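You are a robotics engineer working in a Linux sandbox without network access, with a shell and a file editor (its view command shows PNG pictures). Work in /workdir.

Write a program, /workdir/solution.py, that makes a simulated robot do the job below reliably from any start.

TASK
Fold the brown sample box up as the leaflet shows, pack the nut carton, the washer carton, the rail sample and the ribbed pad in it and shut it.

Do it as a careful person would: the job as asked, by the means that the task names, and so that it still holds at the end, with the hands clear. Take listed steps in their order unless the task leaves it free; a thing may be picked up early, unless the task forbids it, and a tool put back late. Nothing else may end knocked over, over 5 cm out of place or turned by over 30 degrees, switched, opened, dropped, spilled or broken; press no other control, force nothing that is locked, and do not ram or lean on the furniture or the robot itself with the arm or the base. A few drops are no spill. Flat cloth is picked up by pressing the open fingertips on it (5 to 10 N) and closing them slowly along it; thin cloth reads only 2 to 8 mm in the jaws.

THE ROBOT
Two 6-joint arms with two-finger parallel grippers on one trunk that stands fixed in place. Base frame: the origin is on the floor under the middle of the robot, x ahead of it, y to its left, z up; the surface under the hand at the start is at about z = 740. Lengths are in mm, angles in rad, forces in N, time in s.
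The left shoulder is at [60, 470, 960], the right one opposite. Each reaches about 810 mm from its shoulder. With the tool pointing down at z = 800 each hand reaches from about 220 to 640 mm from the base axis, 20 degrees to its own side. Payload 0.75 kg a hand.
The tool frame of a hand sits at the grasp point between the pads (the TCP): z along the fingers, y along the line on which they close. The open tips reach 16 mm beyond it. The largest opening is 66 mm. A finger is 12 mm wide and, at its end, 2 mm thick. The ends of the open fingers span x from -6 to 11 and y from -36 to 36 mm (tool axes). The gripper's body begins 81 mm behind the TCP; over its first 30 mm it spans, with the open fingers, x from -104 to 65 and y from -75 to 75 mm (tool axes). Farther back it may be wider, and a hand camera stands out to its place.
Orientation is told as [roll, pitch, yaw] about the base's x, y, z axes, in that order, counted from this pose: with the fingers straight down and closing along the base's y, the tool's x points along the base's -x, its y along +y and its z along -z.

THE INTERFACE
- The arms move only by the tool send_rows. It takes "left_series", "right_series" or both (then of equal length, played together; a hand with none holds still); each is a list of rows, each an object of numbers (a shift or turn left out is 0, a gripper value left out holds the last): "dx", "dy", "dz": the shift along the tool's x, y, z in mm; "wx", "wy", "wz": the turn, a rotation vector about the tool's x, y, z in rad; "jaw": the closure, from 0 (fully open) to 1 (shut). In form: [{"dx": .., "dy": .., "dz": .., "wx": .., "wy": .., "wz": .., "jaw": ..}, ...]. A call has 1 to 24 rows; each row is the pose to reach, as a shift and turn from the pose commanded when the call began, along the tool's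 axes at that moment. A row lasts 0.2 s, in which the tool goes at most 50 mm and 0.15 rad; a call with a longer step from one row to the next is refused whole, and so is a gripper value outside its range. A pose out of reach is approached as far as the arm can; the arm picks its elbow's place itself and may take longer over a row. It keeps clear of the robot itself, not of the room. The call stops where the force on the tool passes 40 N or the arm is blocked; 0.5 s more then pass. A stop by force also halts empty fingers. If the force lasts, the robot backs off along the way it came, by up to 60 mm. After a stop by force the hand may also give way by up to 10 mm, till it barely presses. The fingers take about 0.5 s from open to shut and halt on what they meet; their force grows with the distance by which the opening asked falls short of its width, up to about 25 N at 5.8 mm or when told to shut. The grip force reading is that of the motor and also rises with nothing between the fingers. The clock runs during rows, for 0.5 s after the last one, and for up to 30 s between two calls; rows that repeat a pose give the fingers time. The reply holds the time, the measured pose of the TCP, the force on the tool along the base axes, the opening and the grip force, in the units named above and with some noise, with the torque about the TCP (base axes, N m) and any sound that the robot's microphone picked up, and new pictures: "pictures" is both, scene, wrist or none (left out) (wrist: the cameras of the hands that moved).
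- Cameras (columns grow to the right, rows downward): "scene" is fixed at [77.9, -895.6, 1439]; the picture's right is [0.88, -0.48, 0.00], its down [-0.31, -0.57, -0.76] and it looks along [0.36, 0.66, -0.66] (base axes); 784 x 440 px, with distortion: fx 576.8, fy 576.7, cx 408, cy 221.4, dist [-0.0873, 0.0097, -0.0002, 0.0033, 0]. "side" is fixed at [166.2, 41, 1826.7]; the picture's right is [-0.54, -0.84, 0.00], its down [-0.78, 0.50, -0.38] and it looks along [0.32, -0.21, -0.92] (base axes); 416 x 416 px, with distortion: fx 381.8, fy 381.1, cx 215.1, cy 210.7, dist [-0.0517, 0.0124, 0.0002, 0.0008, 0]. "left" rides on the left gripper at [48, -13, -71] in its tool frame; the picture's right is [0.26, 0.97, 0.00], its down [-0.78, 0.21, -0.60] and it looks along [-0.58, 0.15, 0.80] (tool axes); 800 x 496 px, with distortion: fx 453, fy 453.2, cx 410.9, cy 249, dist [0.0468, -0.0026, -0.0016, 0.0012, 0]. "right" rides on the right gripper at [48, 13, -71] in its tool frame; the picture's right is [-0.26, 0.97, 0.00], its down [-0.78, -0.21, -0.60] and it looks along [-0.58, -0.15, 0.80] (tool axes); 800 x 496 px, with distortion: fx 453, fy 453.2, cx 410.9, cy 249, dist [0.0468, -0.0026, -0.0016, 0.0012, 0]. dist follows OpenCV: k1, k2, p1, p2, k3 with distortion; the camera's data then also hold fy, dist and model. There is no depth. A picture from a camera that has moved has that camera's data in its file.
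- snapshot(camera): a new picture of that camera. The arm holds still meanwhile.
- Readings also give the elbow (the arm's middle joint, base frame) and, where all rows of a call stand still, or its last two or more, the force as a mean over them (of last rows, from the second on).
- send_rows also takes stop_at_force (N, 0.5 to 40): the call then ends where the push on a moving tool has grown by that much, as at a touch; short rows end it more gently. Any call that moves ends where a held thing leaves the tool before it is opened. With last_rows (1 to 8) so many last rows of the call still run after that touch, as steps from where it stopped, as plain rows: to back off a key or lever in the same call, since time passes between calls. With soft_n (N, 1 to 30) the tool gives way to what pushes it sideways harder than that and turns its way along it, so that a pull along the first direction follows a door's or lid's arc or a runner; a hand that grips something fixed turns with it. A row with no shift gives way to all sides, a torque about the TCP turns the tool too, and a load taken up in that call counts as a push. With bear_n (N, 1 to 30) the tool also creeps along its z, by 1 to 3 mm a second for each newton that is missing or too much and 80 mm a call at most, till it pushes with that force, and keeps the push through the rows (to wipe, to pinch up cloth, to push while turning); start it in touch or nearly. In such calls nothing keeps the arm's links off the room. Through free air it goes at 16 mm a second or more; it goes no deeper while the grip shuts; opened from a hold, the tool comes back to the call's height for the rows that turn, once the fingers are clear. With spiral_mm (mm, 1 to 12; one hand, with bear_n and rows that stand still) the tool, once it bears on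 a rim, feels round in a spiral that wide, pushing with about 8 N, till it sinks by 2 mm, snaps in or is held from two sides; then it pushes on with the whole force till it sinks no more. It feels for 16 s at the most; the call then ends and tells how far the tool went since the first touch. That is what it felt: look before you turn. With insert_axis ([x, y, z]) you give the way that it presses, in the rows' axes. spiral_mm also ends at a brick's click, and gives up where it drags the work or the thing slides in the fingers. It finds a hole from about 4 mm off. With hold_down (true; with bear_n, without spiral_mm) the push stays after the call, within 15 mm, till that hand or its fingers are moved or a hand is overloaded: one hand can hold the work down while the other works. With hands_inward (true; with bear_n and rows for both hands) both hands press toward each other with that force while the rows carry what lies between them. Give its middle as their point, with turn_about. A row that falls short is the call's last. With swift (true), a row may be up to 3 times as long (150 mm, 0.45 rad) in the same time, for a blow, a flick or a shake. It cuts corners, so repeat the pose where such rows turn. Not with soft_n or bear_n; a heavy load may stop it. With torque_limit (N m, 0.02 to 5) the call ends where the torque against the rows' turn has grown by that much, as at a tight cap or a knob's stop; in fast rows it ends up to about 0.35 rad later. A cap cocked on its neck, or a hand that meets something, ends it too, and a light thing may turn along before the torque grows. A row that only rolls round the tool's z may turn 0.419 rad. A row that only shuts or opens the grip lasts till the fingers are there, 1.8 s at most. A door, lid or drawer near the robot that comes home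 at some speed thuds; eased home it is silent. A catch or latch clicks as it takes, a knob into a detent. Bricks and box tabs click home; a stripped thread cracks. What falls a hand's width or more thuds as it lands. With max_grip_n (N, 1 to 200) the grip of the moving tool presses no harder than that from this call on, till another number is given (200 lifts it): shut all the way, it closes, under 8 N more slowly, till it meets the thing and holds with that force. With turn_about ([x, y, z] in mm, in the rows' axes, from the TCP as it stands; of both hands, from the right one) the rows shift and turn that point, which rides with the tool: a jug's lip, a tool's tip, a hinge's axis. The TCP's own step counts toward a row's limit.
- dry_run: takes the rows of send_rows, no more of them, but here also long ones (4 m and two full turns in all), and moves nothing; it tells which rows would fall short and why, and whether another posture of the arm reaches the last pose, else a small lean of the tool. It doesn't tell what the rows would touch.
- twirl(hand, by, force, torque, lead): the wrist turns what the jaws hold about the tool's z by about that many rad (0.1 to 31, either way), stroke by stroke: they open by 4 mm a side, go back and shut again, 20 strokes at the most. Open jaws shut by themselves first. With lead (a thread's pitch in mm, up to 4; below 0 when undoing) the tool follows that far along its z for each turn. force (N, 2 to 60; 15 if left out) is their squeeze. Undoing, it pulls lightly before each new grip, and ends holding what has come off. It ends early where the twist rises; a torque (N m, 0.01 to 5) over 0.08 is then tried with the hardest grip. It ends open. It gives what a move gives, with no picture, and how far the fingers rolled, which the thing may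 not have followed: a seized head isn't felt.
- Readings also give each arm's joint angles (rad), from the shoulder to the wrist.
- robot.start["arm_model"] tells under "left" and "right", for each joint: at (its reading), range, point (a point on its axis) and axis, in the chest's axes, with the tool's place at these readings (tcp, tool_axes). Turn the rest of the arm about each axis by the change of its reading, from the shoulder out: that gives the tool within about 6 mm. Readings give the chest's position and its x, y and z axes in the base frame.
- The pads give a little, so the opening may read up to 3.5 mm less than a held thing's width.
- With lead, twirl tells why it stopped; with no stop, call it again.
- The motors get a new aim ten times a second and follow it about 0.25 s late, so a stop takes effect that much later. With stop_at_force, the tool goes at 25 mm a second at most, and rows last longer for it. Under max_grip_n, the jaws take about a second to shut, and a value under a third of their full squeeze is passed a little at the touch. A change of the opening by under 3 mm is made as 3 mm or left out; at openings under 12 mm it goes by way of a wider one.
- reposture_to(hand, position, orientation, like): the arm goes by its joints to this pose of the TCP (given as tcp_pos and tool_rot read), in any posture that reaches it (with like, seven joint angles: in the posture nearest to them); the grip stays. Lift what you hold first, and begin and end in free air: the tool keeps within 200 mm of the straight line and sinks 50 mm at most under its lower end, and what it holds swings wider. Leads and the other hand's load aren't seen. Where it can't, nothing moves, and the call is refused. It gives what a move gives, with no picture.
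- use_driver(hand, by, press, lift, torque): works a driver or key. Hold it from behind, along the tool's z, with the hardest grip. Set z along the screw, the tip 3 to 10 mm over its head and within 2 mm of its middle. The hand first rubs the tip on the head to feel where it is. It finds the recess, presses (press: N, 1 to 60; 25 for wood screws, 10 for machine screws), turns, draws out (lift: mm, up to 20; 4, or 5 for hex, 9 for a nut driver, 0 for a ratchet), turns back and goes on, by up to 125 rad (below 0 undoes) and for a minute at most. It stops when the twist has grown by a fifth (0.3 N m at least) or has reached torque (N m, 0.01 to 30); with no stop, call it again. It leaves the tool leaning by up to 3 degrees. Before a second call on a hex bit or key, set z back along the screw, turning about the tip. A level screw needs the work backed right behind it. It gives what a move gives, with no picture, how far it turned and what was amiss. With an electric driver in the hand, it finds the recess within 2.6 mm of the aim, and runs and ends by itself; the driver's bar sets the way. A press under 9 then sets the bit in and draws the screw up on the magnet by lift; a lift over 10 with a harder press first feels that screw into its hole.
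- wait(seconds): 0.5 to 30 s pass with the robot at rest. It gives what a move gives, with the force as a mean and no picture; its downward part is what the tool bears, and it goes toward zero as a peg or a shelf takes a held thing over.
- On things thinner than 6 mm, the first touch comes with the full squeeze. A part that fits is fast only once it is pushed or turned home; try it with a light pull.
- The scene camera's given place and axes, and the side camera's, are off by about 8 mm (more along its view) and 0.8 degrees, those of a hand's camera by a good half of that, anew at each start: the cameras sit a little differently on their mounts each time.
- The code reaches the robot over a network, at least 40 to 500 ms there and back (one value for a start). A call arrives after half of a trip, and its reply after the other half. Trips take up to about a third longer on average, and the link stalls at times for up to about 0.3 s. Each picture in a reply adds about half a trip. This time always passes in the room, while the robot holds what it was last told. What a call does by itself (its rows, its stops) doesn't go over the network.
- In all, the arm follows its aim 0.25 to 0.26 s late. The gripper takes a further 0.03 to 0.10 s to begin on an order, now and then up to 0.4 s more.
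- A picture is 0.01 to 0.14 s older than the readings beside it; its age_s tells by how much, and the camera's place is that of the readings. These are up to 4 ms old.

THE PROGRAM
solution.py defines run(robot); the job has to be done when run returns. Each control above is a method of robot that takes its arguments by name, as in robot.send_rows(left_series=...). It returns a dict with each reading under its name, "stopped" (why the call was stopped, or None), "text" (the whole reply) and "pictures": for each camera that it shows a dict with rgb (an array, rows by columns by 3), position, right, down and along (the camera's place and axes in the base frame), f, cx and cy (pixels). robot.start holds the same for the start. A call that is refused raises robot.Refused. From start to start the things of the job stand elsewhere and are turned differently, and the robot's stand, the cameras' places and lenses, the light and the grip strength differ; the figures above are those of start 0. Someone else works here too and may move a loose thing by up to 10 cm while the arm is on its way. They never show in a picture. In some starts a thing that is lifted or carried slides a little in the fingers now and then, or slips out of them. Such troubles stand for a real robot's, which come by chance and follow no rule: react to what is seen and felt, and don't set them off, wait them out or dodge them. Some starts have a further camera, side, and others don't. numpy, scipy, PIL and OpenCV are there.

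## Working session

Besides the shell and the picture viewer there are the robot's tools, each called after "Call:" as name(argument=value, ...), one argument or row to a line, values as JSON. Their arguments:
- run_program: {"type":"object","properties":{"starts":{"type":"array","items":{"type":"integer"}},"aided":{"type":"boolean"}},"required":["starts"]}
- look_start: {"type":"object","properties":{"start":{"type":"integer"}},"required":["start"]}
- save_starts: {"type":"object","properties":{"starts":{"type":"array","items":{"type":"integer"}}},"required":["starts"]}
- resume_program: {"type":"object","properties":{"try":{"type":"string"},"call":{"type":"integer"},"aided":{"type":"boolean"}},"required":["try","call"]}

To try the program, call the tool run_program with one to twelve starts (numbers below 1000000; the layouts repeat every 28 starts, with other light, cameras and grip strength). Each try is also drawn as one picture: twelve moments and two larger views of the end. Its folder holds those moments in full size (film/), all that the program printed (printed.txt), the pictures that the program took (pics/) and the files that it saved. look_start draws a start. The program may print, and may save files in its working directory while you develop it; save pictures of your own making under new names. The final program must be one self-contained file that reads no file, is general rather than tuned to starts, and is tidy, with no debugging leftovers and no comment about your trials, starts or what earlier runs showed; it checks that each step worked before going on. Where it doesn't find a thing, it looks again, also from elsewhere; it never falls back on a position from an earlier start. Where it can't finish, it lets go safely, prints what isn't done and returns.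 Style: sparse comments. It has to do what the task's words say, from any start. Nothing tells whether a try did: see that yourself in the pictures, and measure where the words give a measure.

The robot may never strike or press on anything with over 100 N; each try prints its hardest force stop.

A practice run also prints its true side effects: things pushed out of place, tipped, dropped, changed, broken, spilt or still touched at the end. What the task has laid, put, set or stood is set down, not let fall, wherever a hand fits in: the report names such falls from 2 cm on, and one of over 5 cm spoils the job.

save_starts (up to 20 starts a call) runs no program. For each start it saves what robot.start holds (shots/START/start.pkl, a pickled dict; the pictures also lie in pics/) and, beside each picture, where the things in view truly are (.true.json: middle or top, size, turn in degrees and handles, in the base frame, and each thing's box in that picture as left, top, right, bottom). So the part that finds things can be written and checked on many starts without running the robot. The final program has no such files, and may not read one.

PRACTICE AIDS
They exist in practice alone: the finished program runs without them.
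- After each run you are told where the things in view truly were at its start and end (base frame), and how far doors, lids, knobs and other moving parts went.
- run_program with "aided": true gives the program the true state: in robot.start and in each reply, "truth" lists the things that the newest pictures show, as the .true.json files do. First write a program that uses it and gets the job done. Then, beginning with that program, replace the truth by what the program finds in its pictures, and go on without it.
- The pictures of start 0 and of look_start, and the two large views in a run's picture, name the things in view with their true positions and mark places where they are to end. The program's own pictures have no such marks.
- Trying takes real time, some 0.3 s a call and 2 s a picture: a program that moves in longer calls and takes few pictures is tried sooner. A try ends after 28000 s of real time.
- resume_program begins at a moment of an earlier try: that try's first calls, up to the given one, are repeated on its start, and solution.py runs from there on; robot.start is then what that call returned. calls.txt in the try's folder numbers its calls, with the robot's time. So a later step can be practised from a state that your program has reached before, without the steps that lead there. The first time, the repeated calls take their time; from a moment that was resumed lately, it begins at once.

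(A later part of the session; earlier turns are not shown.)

```bash
cd /workdir && ls && cat lib2.py && cat exp_b.py
```

```text
cal.pkl
col.py
exp.py
exp_a.py
exp_b.py
fake.py
fitcal.py
fitcal2.py
fitcal3.py
fitfing.py
fitout.py
geo0.py
kfit.py
kin.py
lag.py
lag2.py
last.sh
lay.py
lib0.py
lib1.py
lib2.py
log.pkl
mont.py
out.txt
pics
runs
scan1.py
shots
show.py
solution.py
start0
util.py
v
import numpy as np, pickle, re
from scipy.spatial.transform import Rotation as Rot
R0=np.diag([-1.,1,-1])
KEYS=('dx','dy','dz','wx','wy','wz','jaw')
SG={'left':-1,'right':1}
TIP=np.array([2.6,0,16.])
FR=np.array([.0015,.016,.006,.002,.003,.003]); BIAS=np.array([0,.007,-.002,0,.003,0])
np.set_printoptions(suppress=True)
LOG=open('out.txt','w')
def say(*a): print(*a,file=LOG,flush=True)
def rv(w): return Rot.from_rotvec(w).as_matrix()
def lg(R): return Rot.from_matrix(R).as_rotvec()
def Rz(a): return rv([0,0,a])
def Ry(a): return rv([0,a,0])
def Rx(a): return rv([a,0,0])
def pose(r,h): return np.array(r[h+'_tcp_pos'],float), Rot.from_euler('xyz',r[h+'_tool_rot']).as_matrix()@R0
def tool(yaw,u=0,v=0):
    "hand leaning back toward +u, +v by so many degrees"
    return Ry(np.radians(u))@Rx(-np.radians(v))@Rz(np.radians(yaw))@R0
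def chain(h,q):
    s=SG[h]; sh=np.array([60,-470*s,960.]); A0=Rz(s*q[0]); A=A0@Ry(q[1]); e=sh+A@[59.6,0,300]; B=A@Ry(q[2]); w=e+B@[0,0,300]; Cc=B@Rz(s*q[3]); R=Cc@Ry(q[4])@Rz(s*q[5])
    return np.array([sh,sh,e,w,w,w]),np.array([[0,0,s],A0[:,1],A0[:,1],s*B[:,2],Cc[:,1],s*R[:,2]]),R
def fk(h,q):
    o,a,R=chain(h,q); return o[3]+200*R[:,2],R
def ik(h,p,R):
    s=SG[h]; w=p-200*R[:,2]-[60,-470*s,960]; r=np.hypot(w[0],w[1]); d=np.linalg.norm(w); L=np.hypot(59.6,300); b=np.arctan2(59.6,300)
    c=(d*d-L*L-9e4)/(600*L)
    if c>1: raise ValueError(f'{h} unreachable {p.round()} {d:.0f}')
    g=np.arccos(c); q1=np.arctan2(r,w[2])-np.arctan2(300*np.sin(g),L+300*c)-b; q2=g+b; y=np.arctan2(w[1],w[0])
    M=(Rz(y)@Ry(q1+q2)).T@R
    return np.array([s*y,q1,q2,s*np.arctan2(M[1,2],M[0,2]),np.arccos(M[2,2]),s*np.arctan2(M[2,1],-M[2,0])])
QLO=np.array([-3.05,-1.815,.3,-3.05,-1.83,-3.05])+.02; QHI=np.array([3.05,1.22,3.1,3.05,2.2,3.05])-.02
KP=np.array([60,330,380,22,70,8.])
def jac(h,q,pt):
    o,a,R=chain(h,q); return np.cross(a,pt-o)/1e3
def drop(R,f): return 4.3*abs(R[2,0])+(max(-2*f*R[2,1]-R[2,2]*-1.0,0) if f else 2*abs(R[2,1]))
def W(p=None,R=None,w=None,F=None,f=None): return dict(p=p,R=R,w=w,F=F,f=f)
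class Bot:
    "all targets: box frame, tip point"
    def __init__(s,robot,off,box):
        s.robot=robot; s.r=robot.start; s.off=off; s.C={h:list(pose(s.r,h)) for h in SG}; s.log=[]
        s.w={h:float(np.clip(s.r[h+'_gripper_width'],0,66)) for h in SG}
        s.setbox(box); s.T={h:list(s.true(h)) for h in SG}; s.fr={h:np.zeros(6) for h in SG}; s.ang={}; s.F={h:np.zeros(3) for h in SG}; s.f={h:0 for h in SG}; s.exp={}
    def setbox(s,box): s.bp=np.array([box[0],box[1],740.]); s.bR=Rz(np.radians(box[2]))
    def true(s,h):
        p,R=fk(h,ik(h,*pose(s.r,h))+s.off[h]); return p+R@TIP,R
    def where(s,h):
        f=s.f[h]; p,R=s.true(h); return s.bR.T@(p+R[:,1]*f*s.r[h+'_gripper_width']/2-s.bp-[0,0,drop(R,f)])
    def rec(s,r,tag=''):
        s.r=r; d={k:v for k,v in r.items() if k!='pictures'}; d['pictures']={c:{k:v for k,v in p.items() if k!='rgb'} for c,p in r.get('pictures',{}).items()}
        d['tag']=tag; d['C']={h:list(s.C[h]) for h in SG}; s.log.append(d)
        for l in r['text'].split('\n'):
            if l and not re.match(r'(stop|time_s|left_|right_|chest |taken|\w+ joints allow)',l): say('   !',l[:300])
        if r.get('stopped'): say('   STOP',r['stopped'][:90])
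        if r.get('truth'):
            t=r['truth']; t=t['things'] if isinstance(t,dict) else t
            o=[]
            for x in t:
                n=x['name'][17:]
                if 'now' in x and abs(x['now']-s.ang.get(n,0))>0.9: o.append(f"{n}={x['now']:.0f}"); s.ang[n]=x['now']
                if x['name']=='brown sample box':
                    k=f"box {x['centre']} {x['yaw']} tilt {x['tilt']}"
                    if k!=s.ang.get('box'): o.append(k); s.ang['box']=k
                    s.truebox=x
            say('      truth',', '.join(o))
    def snap(s,c='side'):
        r=s.robot.snapshot(camera=c); old=s.r; s.rec(r); s.r=old if 'left_tcp_pos' not in r else r
    def save(s): pickle.dump(s.log,open('log.pkl','wb'))
    def move(s,step=30,turn=0.12,tag='',hold=0,**kw):
        paths={h:kw.pop(h) for h in SG if h in kw}; quiet=[h for h in SG if h not in paths and s.F[h].any()]; paths.update({h:[W()] for h in quiet}); seq={}; tg={h:[(*s.T[h],s.w[h])] for h in SG}
        for h,ws in paths.items():
            p0,Ra=s.T[h]; w0=s.w[h]; out=[]; q0=ik(h,p0-Ra@TIP,Ra); tg[h]=[]
            for x in ws:
                R=Ra if x['R'] is None else s.bR@x['R']; w=w0 if x['w'] is None else x['w']; f=s.f[h]=s.f[h] if x['f'] is None else x['f']
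                p=p0 if x['p'] is None else s.bp+s.bR@np.array(x['p'],float)-R[:,1]*f*w/2+[0,0,drop(R,f)]
                F0=s.F[h]; F1=s.F[h]=F0 if x['F'] is None else s.bR@np.array(x['F'],float)
                qa=ik(h,p0-Ra@TIP,Ra); qb=ik(h,p-R@TIP,R); a=lg(Ra.T@R); far=np.linalg.norm(a)>.8 or np.linalg.norm(p-p0)>150
                n=max(int(np.ceil(max(np.linalg.norm(p-p0)/step,np.linalg.norm(a)/turn,np.linalg.norm(F1-F0)/3,abs(w-w0)/25,np.abs(qb-qa).max()/turn*far))),1)
                for k in range(1,n+1):
                    t=k/n; Rk=fk(h,qa+(qb-qa)*t)[1] if far else Ra@rv(a*t); pk=p0+(p-p0)*t; wk=w0+(w-w0)*t
                    q=ik(h,pk-Rk@TIP,Rk); s.fr[h]=np.clip(s.fr[h]+(q-q0)/.002,-1,1); q0=q
                    qc=q-s.off[h]+FR*s.fr[h]-BIAS+jac(h,q,pk+Rk[:,1]*f*wk/2)@(F0+(F1-F0)*t)/KP
                    if (qc<QLO).any() or (qc>QHI).any(): raise ValueError(f'{tag} {h} limit {qc.round(2)}')
                    out.append((*fk(h,qc),1-wk/66)); tg[h].append((pk,Rk,wk))
                p0,Ra,w0=p,R,w
            seq[h]=out; s.T[h]=[p0,Ra]; s.w[h]=w0
        n=max(map(len,seq.values()))+hold
        for h in seq: seq[h]+=[seq[h][-1]]*(n-len(seq[h]))
        if hasattr(type(s.robot),'check'): s.robot.check(s,tag,tg)
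        pic=kw.pop('pictures','none')
        a=0
        while a<n:
            args={}
            for h in seq:
                p0,Ra=s.C[h]; args[h+'_series']=[dict(zip(KEYS,map(float,[*(Ra.T@(p-p0)),*lg(Ra.T@R),j]))) for p,R,j in seq[h][a:a+24]]
                p,R,j=seq[h][a:a+24][-1]; s.C[h]=[p,R]
            r=s.r=s.robot.send_rows(**args,**kw,pictures=pic if a+24>=n else 'none')
            if r['stopped'] or a+24>=n:
                for h in seq:
                    if h in quiet: continue
                    p,R=s.true(h); say(f"{tag} t={r['time_s']} {h[0]} at {s.where(h).round(1)} lag {(s.bR.T@(p-s.T[h][0])).round(1)} {np.degrees(np.linalg.norm(lg(R@s.T[h][1].T))):.1f}deg F {(s.bR.T@r[h+'_ft_force']).round()} w {r[h+'_gripper_width']}")
            s.rec(r,tag)
            if 'out of reach' in r['text']: raise RuntimeError('reach')
            if r['stopped']:
                for h in SG: s.C[h]=list(pose(r,h))
                if 'held thing' not in r['stopped']: return r
                a=min(a+int(re.search(r'row (\d+)',r['stopped'])[1])-1,n-1)
            else: a+=24
        return r
OFF24={'left':np.array([-0.0016,0.007,-0.013,-0.0024,0.0237,-0.0034]),'right':np.array([0.0226,0.0026,-0.0011,-0.0568,-0.0142,0.0312])}
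class Replay:
    def __init__(s,robot,d,n):
        s.robot=robot; s.L=pickle.load(open(f'/workdir/runs/{d}/log.pkl','rb'))[:n]; s.start=pickle.load(open(f"/workdir/shots/{int(d.split('start')[1])}/start.pkl",'rb'))
    def __getattr__(s,n):
        return lambda **k: dict(s.L.pop(0)) if s.L else getattr(s.robot,n)(**k)
Z=np.array([0,0,1.])
def arcpt(o,n,a,r,Fr=0,Ft=0,**k):
    a=np.radians(a); e=n*np.cos(a)+Z*np.sin(a); t=Z*np.cos(a)-n*np.sin(a)
    return W(o+1.4*Z+r*e-1.4*t,F=Ft*t-Fr*e,**k)
def lift(b,h,o,n,L,R,f,top=60,P=10,M=2):
    g='left' if h=='right' else 'right'; o=np.array([*o,0.]); n=np.array([*n,0.]); Fh=b.bR.T@b.F[g]
    b.move(**{h:[W(o+n*(L+6)+Z*70,R,66,(0,0,0),f),W(o+n*(L+6)+Z*10)]},tag='near')
    b.move(**{h:[W(o+n*(L+4)),W(F=-3*Z)]},step=3,tag='down')
    b.move(**{h:[W(o+n*L,F=-P*n-2*Z)],g:[W(F=Fh+.5*P*n)]},step=2,tag='push')
    for A in np.linspace(5,top,8).reshape(2,4): b.move(**{h:[arcpt(o,n,a,L,P,min(a/20,1)*M) for a in A]},step=L/12,tag='lift',pictures='wrist')
    b.move(**{h:[W(o+n*(L+7)+Z*L*np.sin(np.radians(top))*.85,F=(0,0,0))],g:[W(F=Fh)]},step=8,tag='back',pictures='wrist')
def side(b,s):
    n=np.array([s,0,0.]); R=tool(90,6*s,-22); o=np.array([96.3*s,-5,0])
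    lift(b,'right',o[:2],n[:2],48.6,R,-s)
    o=np.array([96.3*s,-40,0]); nm=('right' if s>0 else 'left')+' side'; b.exp[nm]=28
    b.move(right=[W(o+n*u+Z*z) for u,z in ((56,30),(56,8),(46,8),(38,16),(24,28))],step=6,tag='under')
    b.exp[nm]=135
    b.move(right=[arcpt(o,n,a,36,0,3) for a in np.linspace(65,150,7)],step=6,tag='over',pictures='both')
    b.exp[nm]=165
    if s>0: b.move(right=[arcpt(o,n,156,37,0,4.5)],step=4,tag='over2',pictures='both')
    b.move(right=[W()],hold=20,tag='over wait',pictures='wrist'); b.rec(b.robot.wait(seconds=25)); b.snap('right')
    b.exp[nm]=76
    b.move(right=[arcpt(o,n,a,36) for a in np.linspace(150,70,5)]+[W(o+n*25+Z*75)],step=10,tag='off',pictures='both')
def ear(b,h,s,e,R,f):
    nm=('right' if s>0 else 'left')+(' back' if e>0 else ' front')+' ear'
    o=np.array([100*s,73.3*e,0])
    def pt(a,r=42,z=13,F=0):
        a=np.radians(a); d=np.array([-s*np.sin(a),e*np.cos(a),0]); t=np.array([-s*np.cos(a),-e*np.sin(a),0]); return W(o+r*d+Z*z-t*4*abs(np.sin(a)),R,66,F*t,f)
    b.move(**{h:[pt(-40,47,70),pt(-40,47)]},tag='ear near')
    b.exp[nm]=45
    b.move(**{h:[pt(a,F=a/30) for a in np.linspace(0,45,4)]},step=7,tag='ear45',pictures='wrist')
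    b.exp[nm]=90
    b.move(**{h:[pt(a,F=2) for a in np.linspace(60,90,3)]},step=7,tag='ear90',pictures='wrist')
    b.exp[nm]=130
    b.move(**{h:[pt(a,F=3) for a in np.linspace(105,135 if e<0 else 128,3)]},step=7,tag='ear',pictures='both'); b.rec(b.robot.wait(seconds=8)); b.snap(h)
    b.exp[nm]=72
    b.move(**{h:[pt(90),pt(50),pt(50,50,75)]},step=12,tag='ear off',pictures='both')
    if e>0: return
    b.move(**{h:[W((s*125,e*40,75)),W((s*125,e*40,30))]},tag='re near')
    b.move(**{h:[W((s*96,e*40,30),F=(-2*s,0,0))]},step=5,tag='re push',pictures='both')
    b.move(**{h:[W((s*115,e*40,30),F=(0,0,0)),W((s*115,e*40,75))]},step=8,tag='re off',pictures='both')
def hold(b,h,p,R,w,F=22):
    b.move(**{h:[W((*p,70),R,w,(0,0,0),0),W((*p,10))]},tag='hold over')
    b.move(**{h:[W((*p,3)),W(F=(0,0,-F))]},step=3,tag='hold')
def curl(a,b_,c,back=0):
    d=lambda x:np.array([0,-np.cos(np.radians(x)),np.sin(np.radians(x))])
    return np.array([0,-76.6,1.4])+48*d(a)+6.9*d(a+b_)+(44.6-back)*d(a+b_+c)-1.4*d(a+b_+c+90)
def setexp(b,a,c): b.exp.update({'front wall':a,'wall top':c/2,'inner wall':c/2})
def front(b):
    n=np.array([0,-1.,0]); o=np.array([0,-76.6,0]); L=99.5; R=tool(0,0,-12); H=np.array([0,0,-26.])
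    b.move(right=[W((0,-182,70),R,66,(0,0,0),-1),W((0,-182,10))],left=[W(F=(0,0,0)),W((0,20,12)),W((0,35,12),tool(90,0,35))],tag='near')
    b.move(right=[W((0,-180,0)),W(F=-3*Z)],left=[W((0,35,3)),W(F=H)],step=3,tag='down')
    b.move(right=[W(o+n*L,F=-10*n-2*Z)],left=[W(F=H+5*n)],step=2,tag='push')
    setexp(b,0,45)
    b.move(right=[arcpt(o+49.5*n,n,a,50,10,min(a/20,1)*1.5) for a in np.linspace(5,46,7)],step=4,tag='lift',pictures='wrist')
    setexp(b,0,15)
    b.move(right=[W((0,-183,30),F=(0,0,0)),W((0,-186,6),tool(0,0,-45)),W((0,-180,2)),W((0,-163,3))],left=[W(F=H)],step=8,tag='lift2',pictures='wrist')
    setexp(b,89,0)
    b.move(right=[arcpt(o,n,a,r,0,2) for a,r in ((10,86),(25,85),(40,84),(55,76),(70,72),(80,72),(90,72))],left=[W(F=H+2*n)],step=7,tag='up',pictures='both')
    o2=o+48*Z
    b.exp['wall top']=45
    b.move(right=[arcpt(o2,n,a,23,fr,ft) for a,fr,ft in ((92,3,6),(110,3,8),(135,2,8))],left=[W(F=H+5*n)],step=3,tag='crease',pictures='wrist')
    b.exp['wall top']=90
    b.move(right=[arcpt(o2,n,a,24,0,ft) for a,ft in ((160,7),(185,7))],left=[W(F=H)],step=3,tag='crease2',pictures='both')
    b.exp['inner wall']=30
    b.move(right=[arcpt(o2,n,205,26,0,10,R=tool(0,0,-25))],step=3,tag='crease3',pictures='both'); b.rec(b.robot.wait(seconds=5))
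    setexp(b,50,70)
    b.move(right=[arcpt(o2,n,a,25) for a in (180,150,120)]+[arcpt(o,n,a,r,R=tool(0,0,-45)) for a,r in ((80,68),(60,62),(35,55),(35,42))],step=8,tag='off',pictures='both')
    setexp(b,87,70)
    b.move(right=[arcpt(o,n,a,r,0,3,R=tool(0,0,-l)) for a,r,l in ((55,42,46),(65,42,48),(76,41,50),(87,40,50))],left=[W(F=H+2*n)],step=5,tag='up90',pictures='both')
    for c,z,lean,w,fv,fz in ((60,38,46,46,2,0),(90,30,28,44,1,2),(120,21,14,38,1,3),(145,14,4,30,1,2)):
        setexp(b,88,c); b.move(right=[W((0,-79.,z),tool(0,0,-lean),w,(0,fv,-fz))],step=4,turn=.07,tag=f'roll{c}',pictures='wrist')
    b.move(right=[W((0,-78.,11),tool(0,0,0),24,(0,0,0))],step=4,turn=.07,tag='roll160',pictures='wrist')
    setexp(b,90,180)
    b.move(right=[W((0,-72,12),w=10,F=(0,0,0),f=0),W(w=0)],left=[W(F=H)],step=5,tag='pinch',hold=3,pictures='both')
    b.rec(b.robot.wait(seconds=5)); b.move(right=[W()],tag='waited',pictures='wrist')
    b.move(right=[W((0,-73,15),tool(0,0,-8),F=(0,0,3))],step=5,turn=.05,tag='ease',hold=3,pictures='both')
    b.move(right=[W((0,-73,12),tool(0,0,0),F=(0,0,0))],step=5,turn=.05,tag='ease2',hold=3,pictures='both')
    b.move(right=[W(F=(0,0,-10))],left=[W(F=(0,0,0)),W((0,35,75)),W((0,100,75),w=66)],tag='grip2',pictures='both')
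def wing(b,s):
    n=np.array([s,0,0.]); R=tool(90,3*s,24); o=np.array([92*s,195,0]); nm=('right' if s>0 else 'left')+' lid wing'
    lift(b,'left',o[:2],n[:2],39.6,R,-s)
    o=np.array([92*s,218,0]); b.exp[nm]=28
    b.move(left=[W(o+n*u+Z*z) for u,z in ((46,26),(46,7),(38,7),(31,13),(19,23))],step=6,tag='under')
    b.exp[nm]=150
    b.move(left=[arcpt(o,n,a,29,0,3) for a in np.linspace(65,155,7)],step=5,tag='over',pictures='both'); b.rec(b.robot.wait(seconds=8)); b.snap('left')
    b.exp[nm]=93
    b.move(left=[arcpt(o,n,a,29) for a in np.linspace(140,80,4)]+[W(o+n*12+Z*65)],step=10,tag='off',pictures='both')
def back(b):
    ear(b,'left',1,1,tool(90,3,30),-1)
    ear(b,'left',-1,1,tool(90,-3,30),1)
    b.move(right=[W(w=30,F=(0,0,0))],hold=2,tag='open')
    b.move(right=[W((0,-73,90)),W((0,0,130),tool(90,0,-20),50)],left=[W((-60,200,130)),W((100,250,100),tool(90,0,22),f=0)],tag='swap')
    b.move(right=[W((0,154,90),tool(90,0,-36),40)],tag='swap2')
    hold(b,'right',(0,154),tool(90,0,-36),40,24)
    wing(b,1); wing(b,-1)
    n=np.array([0,1.,0]); o=np.array([0,267.6,0])
    b.move(left=[W((0,280,80),tool(0,0,12))],tag='to flap')
    lift(b,'left',o[:2],n[:2],39.3,tool(0,0,8),1)
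    b.exp['lid flap']=28
    b.move(left=[W(o+n*46+Z*26,tool(0,0,22),30)]+[W(o+n*u+Z*z) for u,z in ((46,7),(36,7),(29,13),(19,23))],step=6,tag='under')
    b.exp['lid flap']=115
    b.move(left=[arcpt(o,n,a,29,0,3) for a in np.linspace(65,115,5)],step=5,tag='over',pictures='both')
    b.exp['lid flap']=65
    b.move(left=[arcpt(o,n,a,29) for a in np.linspace(100,45,4)]+[W((0,305,25),tool(0,0,30),66)],step=10,tag='off',pictures='both')
dv=lambda x:np.array([0,np.cos(np.radians(x)),np.sin(np.radians(x))])
def lidpt(b,a,c,r=118,F=1):
    b.exp.update({'back wall':a,'lid':c}); n=np.array([0,1.,0]); o=n*76.6+48*dv(a)
    w=arcpt(o,n,a+c,143 if a+c<45 else r,0,F)
    if a+c<45: w['p']=w['p']-(143-r)*dv(45)
    return w
def flappt(b,c,t,F,r=22):
    b.exp.update({'lid':c,'lid flap':t}); n=np.array([0,1.,0])
    return arcpt(n*76.6+48*Z+143.1*dv(90+c),n,90+c+t,r,0,F)
def back2(b):
    b.setbox((404.5,-41,-8))
    b.move(left=[W((0,300,80)),W((-100,250,100),tool(90,0,22),f=0)],tag='again')
    wing(b,-1)
    b.move(left=[W((0,320,90),tool(0,0,38),f=1)],tag='to lid')
    b.move(right=[W(F=(0,0,0)),W((0,154,100)),W((0,0,130),tool(90,0,-15)),W((0,-10,130),tool(-90,0,-15))],tag='swap3')
    hold(b,'right',(0,-15),tool(-90,0,-15),50,24)
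    n=np.array([0,1.,0]); o=np.array([0,124.5,0])
    b.move(left=[W((0,300,50)),W((0,280,10)),W((0,276,0)),W(F=(0,0,-2))],step=8,tag='down')
    b.move(left=[W((0,269,0),F=(0,-8,-1))],right=[W(F=(0,4,-24))],step=3,tag='push',pictures='wrist')
    b.exp['lid']=25
    b.move(left=[arcpt(o,n,a,144,p,1,R=tool(0,0,38+a*.3)) for a,p in ((2,8),(8,8),(16,7),(24,6),(32,5))],step=7,tag='raise',pictures='both')
    b.exp['lid']=12
    b.move(left=[W((0,275,70),F=(0,0,0)),W((0,285,30),tool(0,0,45)),W((0,270,5)),W((0,248,8))],right=[W(F=(0,0,-24))],step=8,tag='under',pictures='both')
    b.move(left=[lidpt(b,a,c,120) for a,c in ((15,16),(30,16),(45,16),(60,16))],step=10,tag='raise60',pictures='both')
    b.move(left=[lidpt(b,a,c,120) for a,c in ((75,16),(85,17),(90,18))],step=10,tag='raise90',pictures='both')
    b.move(left=[lidpt(b,a,c,120,0) for a,c in ((75,10),(60,0))]+[W((0,235,195))],step=12,tag='release',pictures='both')
    b.exp['back wall']=45
    b.move(left=[W((0,260,190),tool(90,0,55),50,f=0),W((0,225,110))],step=12,tag='release2',pictures='both')
    b.setbox((402.5,-49,-8))
    b.move(right=[W(F=(0,0,0)),W((0,-15,80)),W((0,-70,80),tool(-90,0,-35),60),W((0,-70,56))],tag='front hold')
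    b.move(right=[W((0,-70,51),F=(0,0,-12))],step=3,tag='front hold2',pictures='both')
    P=lambda a,c,r:dict(lidpt(b,a,c,r),R=tool(90,0,55-max(0,c-10)*.15))
    b.move(left=[P(*x) for x in ((50,8,122),(70,10,122),(85,12,110),(90,30,85))],step=10,tag='shut30',pictures='both')
    b.move(left=[P(90,42,70),P(90,54,60)],step=6,tag='shut54',pictures='both')
    b.move(right=[W(F=(0,0,0)),W((0,-85,62)),W((0,-130,95)),W((0,-130,150),tool(0,0,-10),42,f=1)],tag='leave',pictures='both')
    b.move(left=[P(90,58,60)],step=8,tag='shut60',pictures='both')
    b.move(right=[vee(b,50,62,0),vee(b,60,62,0)],step=6,tag='catch',pictures='both')
    b.move(left=[W((0,40,100),F=(0,0,0)),W((0,100,70),tool(90,0,35)),W((0,100,38))],tag='behind',pictures='both')
    b.move(left=[W((0,81,38),F=(0,-1,0))],step=4,tag='behind2',pictures='both')
    for c,t,F in ((63,80,1),(66,95,2),(70,105,2.5),(75,105,2.5),(79,102,2.5)):
        b.move(right=[vee(b,c,t,F)],left=[W(F=(0,-F-.5,0))],step=3,turn=.07,tag=f'tuck{c}',pictures='both')
    b.move(right=[W((0,-44,74),tool(0,0,-12),48,(0,0,-1))],left=[W(F=(0,-1,0))],step=10,tag='over lid',pictures='both')
    b.exp.update({'lid':90,'lid flap':90})
    b.move(right=[W((0,-46,51),F=(0,0,-5))],step=4,tag='press',pictures='both'); b.rec(b.robot.wait(seconds=10))
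    b.move(right=[W(F=(0,0,0)),W((0,-60,110)),W((0,-150,150))],step=10,tag='up',pictures='both')
    b.move(left=[W((0,100,45),F=(0,0,0)),W((0,150,150))],step=10,tag='done',pictures='both')
    b.rec(b.robot.wait(seconds=30)); b.snap('side')
def vee(b,c,t,F):
    up=lidpt(b,90,c,123)['p']; lo=flappt(b,c,t,0,24)['p']; d=up-lo
    return W(up,tool(0,0,-np.degrees(np.arctan2(d[2],d[1]))),np.linalg.norm(d),(0,F,-.5),1)
def shut(b):
    n=np.array([0,1.,0]); o=np.array([0,76.6,0]); o2=o+48*Z
    b.move(right=[W(F=(0,0,0)),W((0,0,80)),W((0,-76,80),tool(-90,0,-35),50),W((0,-76,56))],tag='front hold')
    b.move(right=[W((0,-75,50),F=(0,0,-18))],step=3,tag='front hold2')
    b.exp['back wall']=90
    b.move(left=[arcpt(o,n,a,172,0,1) for a in (52,66,78,90)],step=12,tag='shut0',pictures='both')
    b.exp['lid']=40
    b.move(left=[arcpt(o2,n,a,124,0,1.5) for a in (100,110,120,130)],step=10,tag='shut1',pictures='both')
    b.exp['lid']=60
    b.move(left=[arcpt(o2,n,a,124,0,1.5,R=tool(0,0,40),w=30) for a in (140,150)],step=8,tag='shut2',pictures='both')
    b.move(right=[W(F=(0,0,0)),W((0,-85,65)),W((0,-180,100))],tag='leave')
    b.exp['lid']=75
    b.move(left=[arcpt(o2,n,a,124,0,1.5) for a in (158,166)],step=5,tag='shut3',pictures='both')
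    b.exp['lid']=90
    b.move(left=[arcpt(o2,n,a,124,0,3) for a in (173,180)],step=5,tag='shut4',pictures='both')
    b.move(left=[arcpt(o2,n,181,124,0,10)],step=5,tag='shut5',pictures='both'); b.rec(b.robot.wait(seconds=20))
    b.move(left=[W(F=(0,0,0)),W((0,-40,110)),W((0,100,200))],step=10,tag='done',pictures='both')
def run(robot):
    if type(robot).__name__!='Fake': robot=Replay(robot,'041_start24',149)
    b=Bot(robot,OFF24,(402,-45,-8.0))
    try:
        b.move(left=[W((-40,200,160),tool(90,0,20),66)],right=[W((60,-220,160),tool(90),66)],tag='go')
        hold(b,'left',(0,20),tool(90,0,32),50)
        side(b,1)
        b.move(right=[W((0,-90,75),f=0)],tag='cross')
        side(b,-1)
        ear(b,'right',-1,-1,tool(90,-3,-30),1)
        ear(b,'right',1,-1,tool(90,3,-30),-1)
        front(b)
        back(b)
        back2(b)
        b.snap('side')
    finally: b.save()
```

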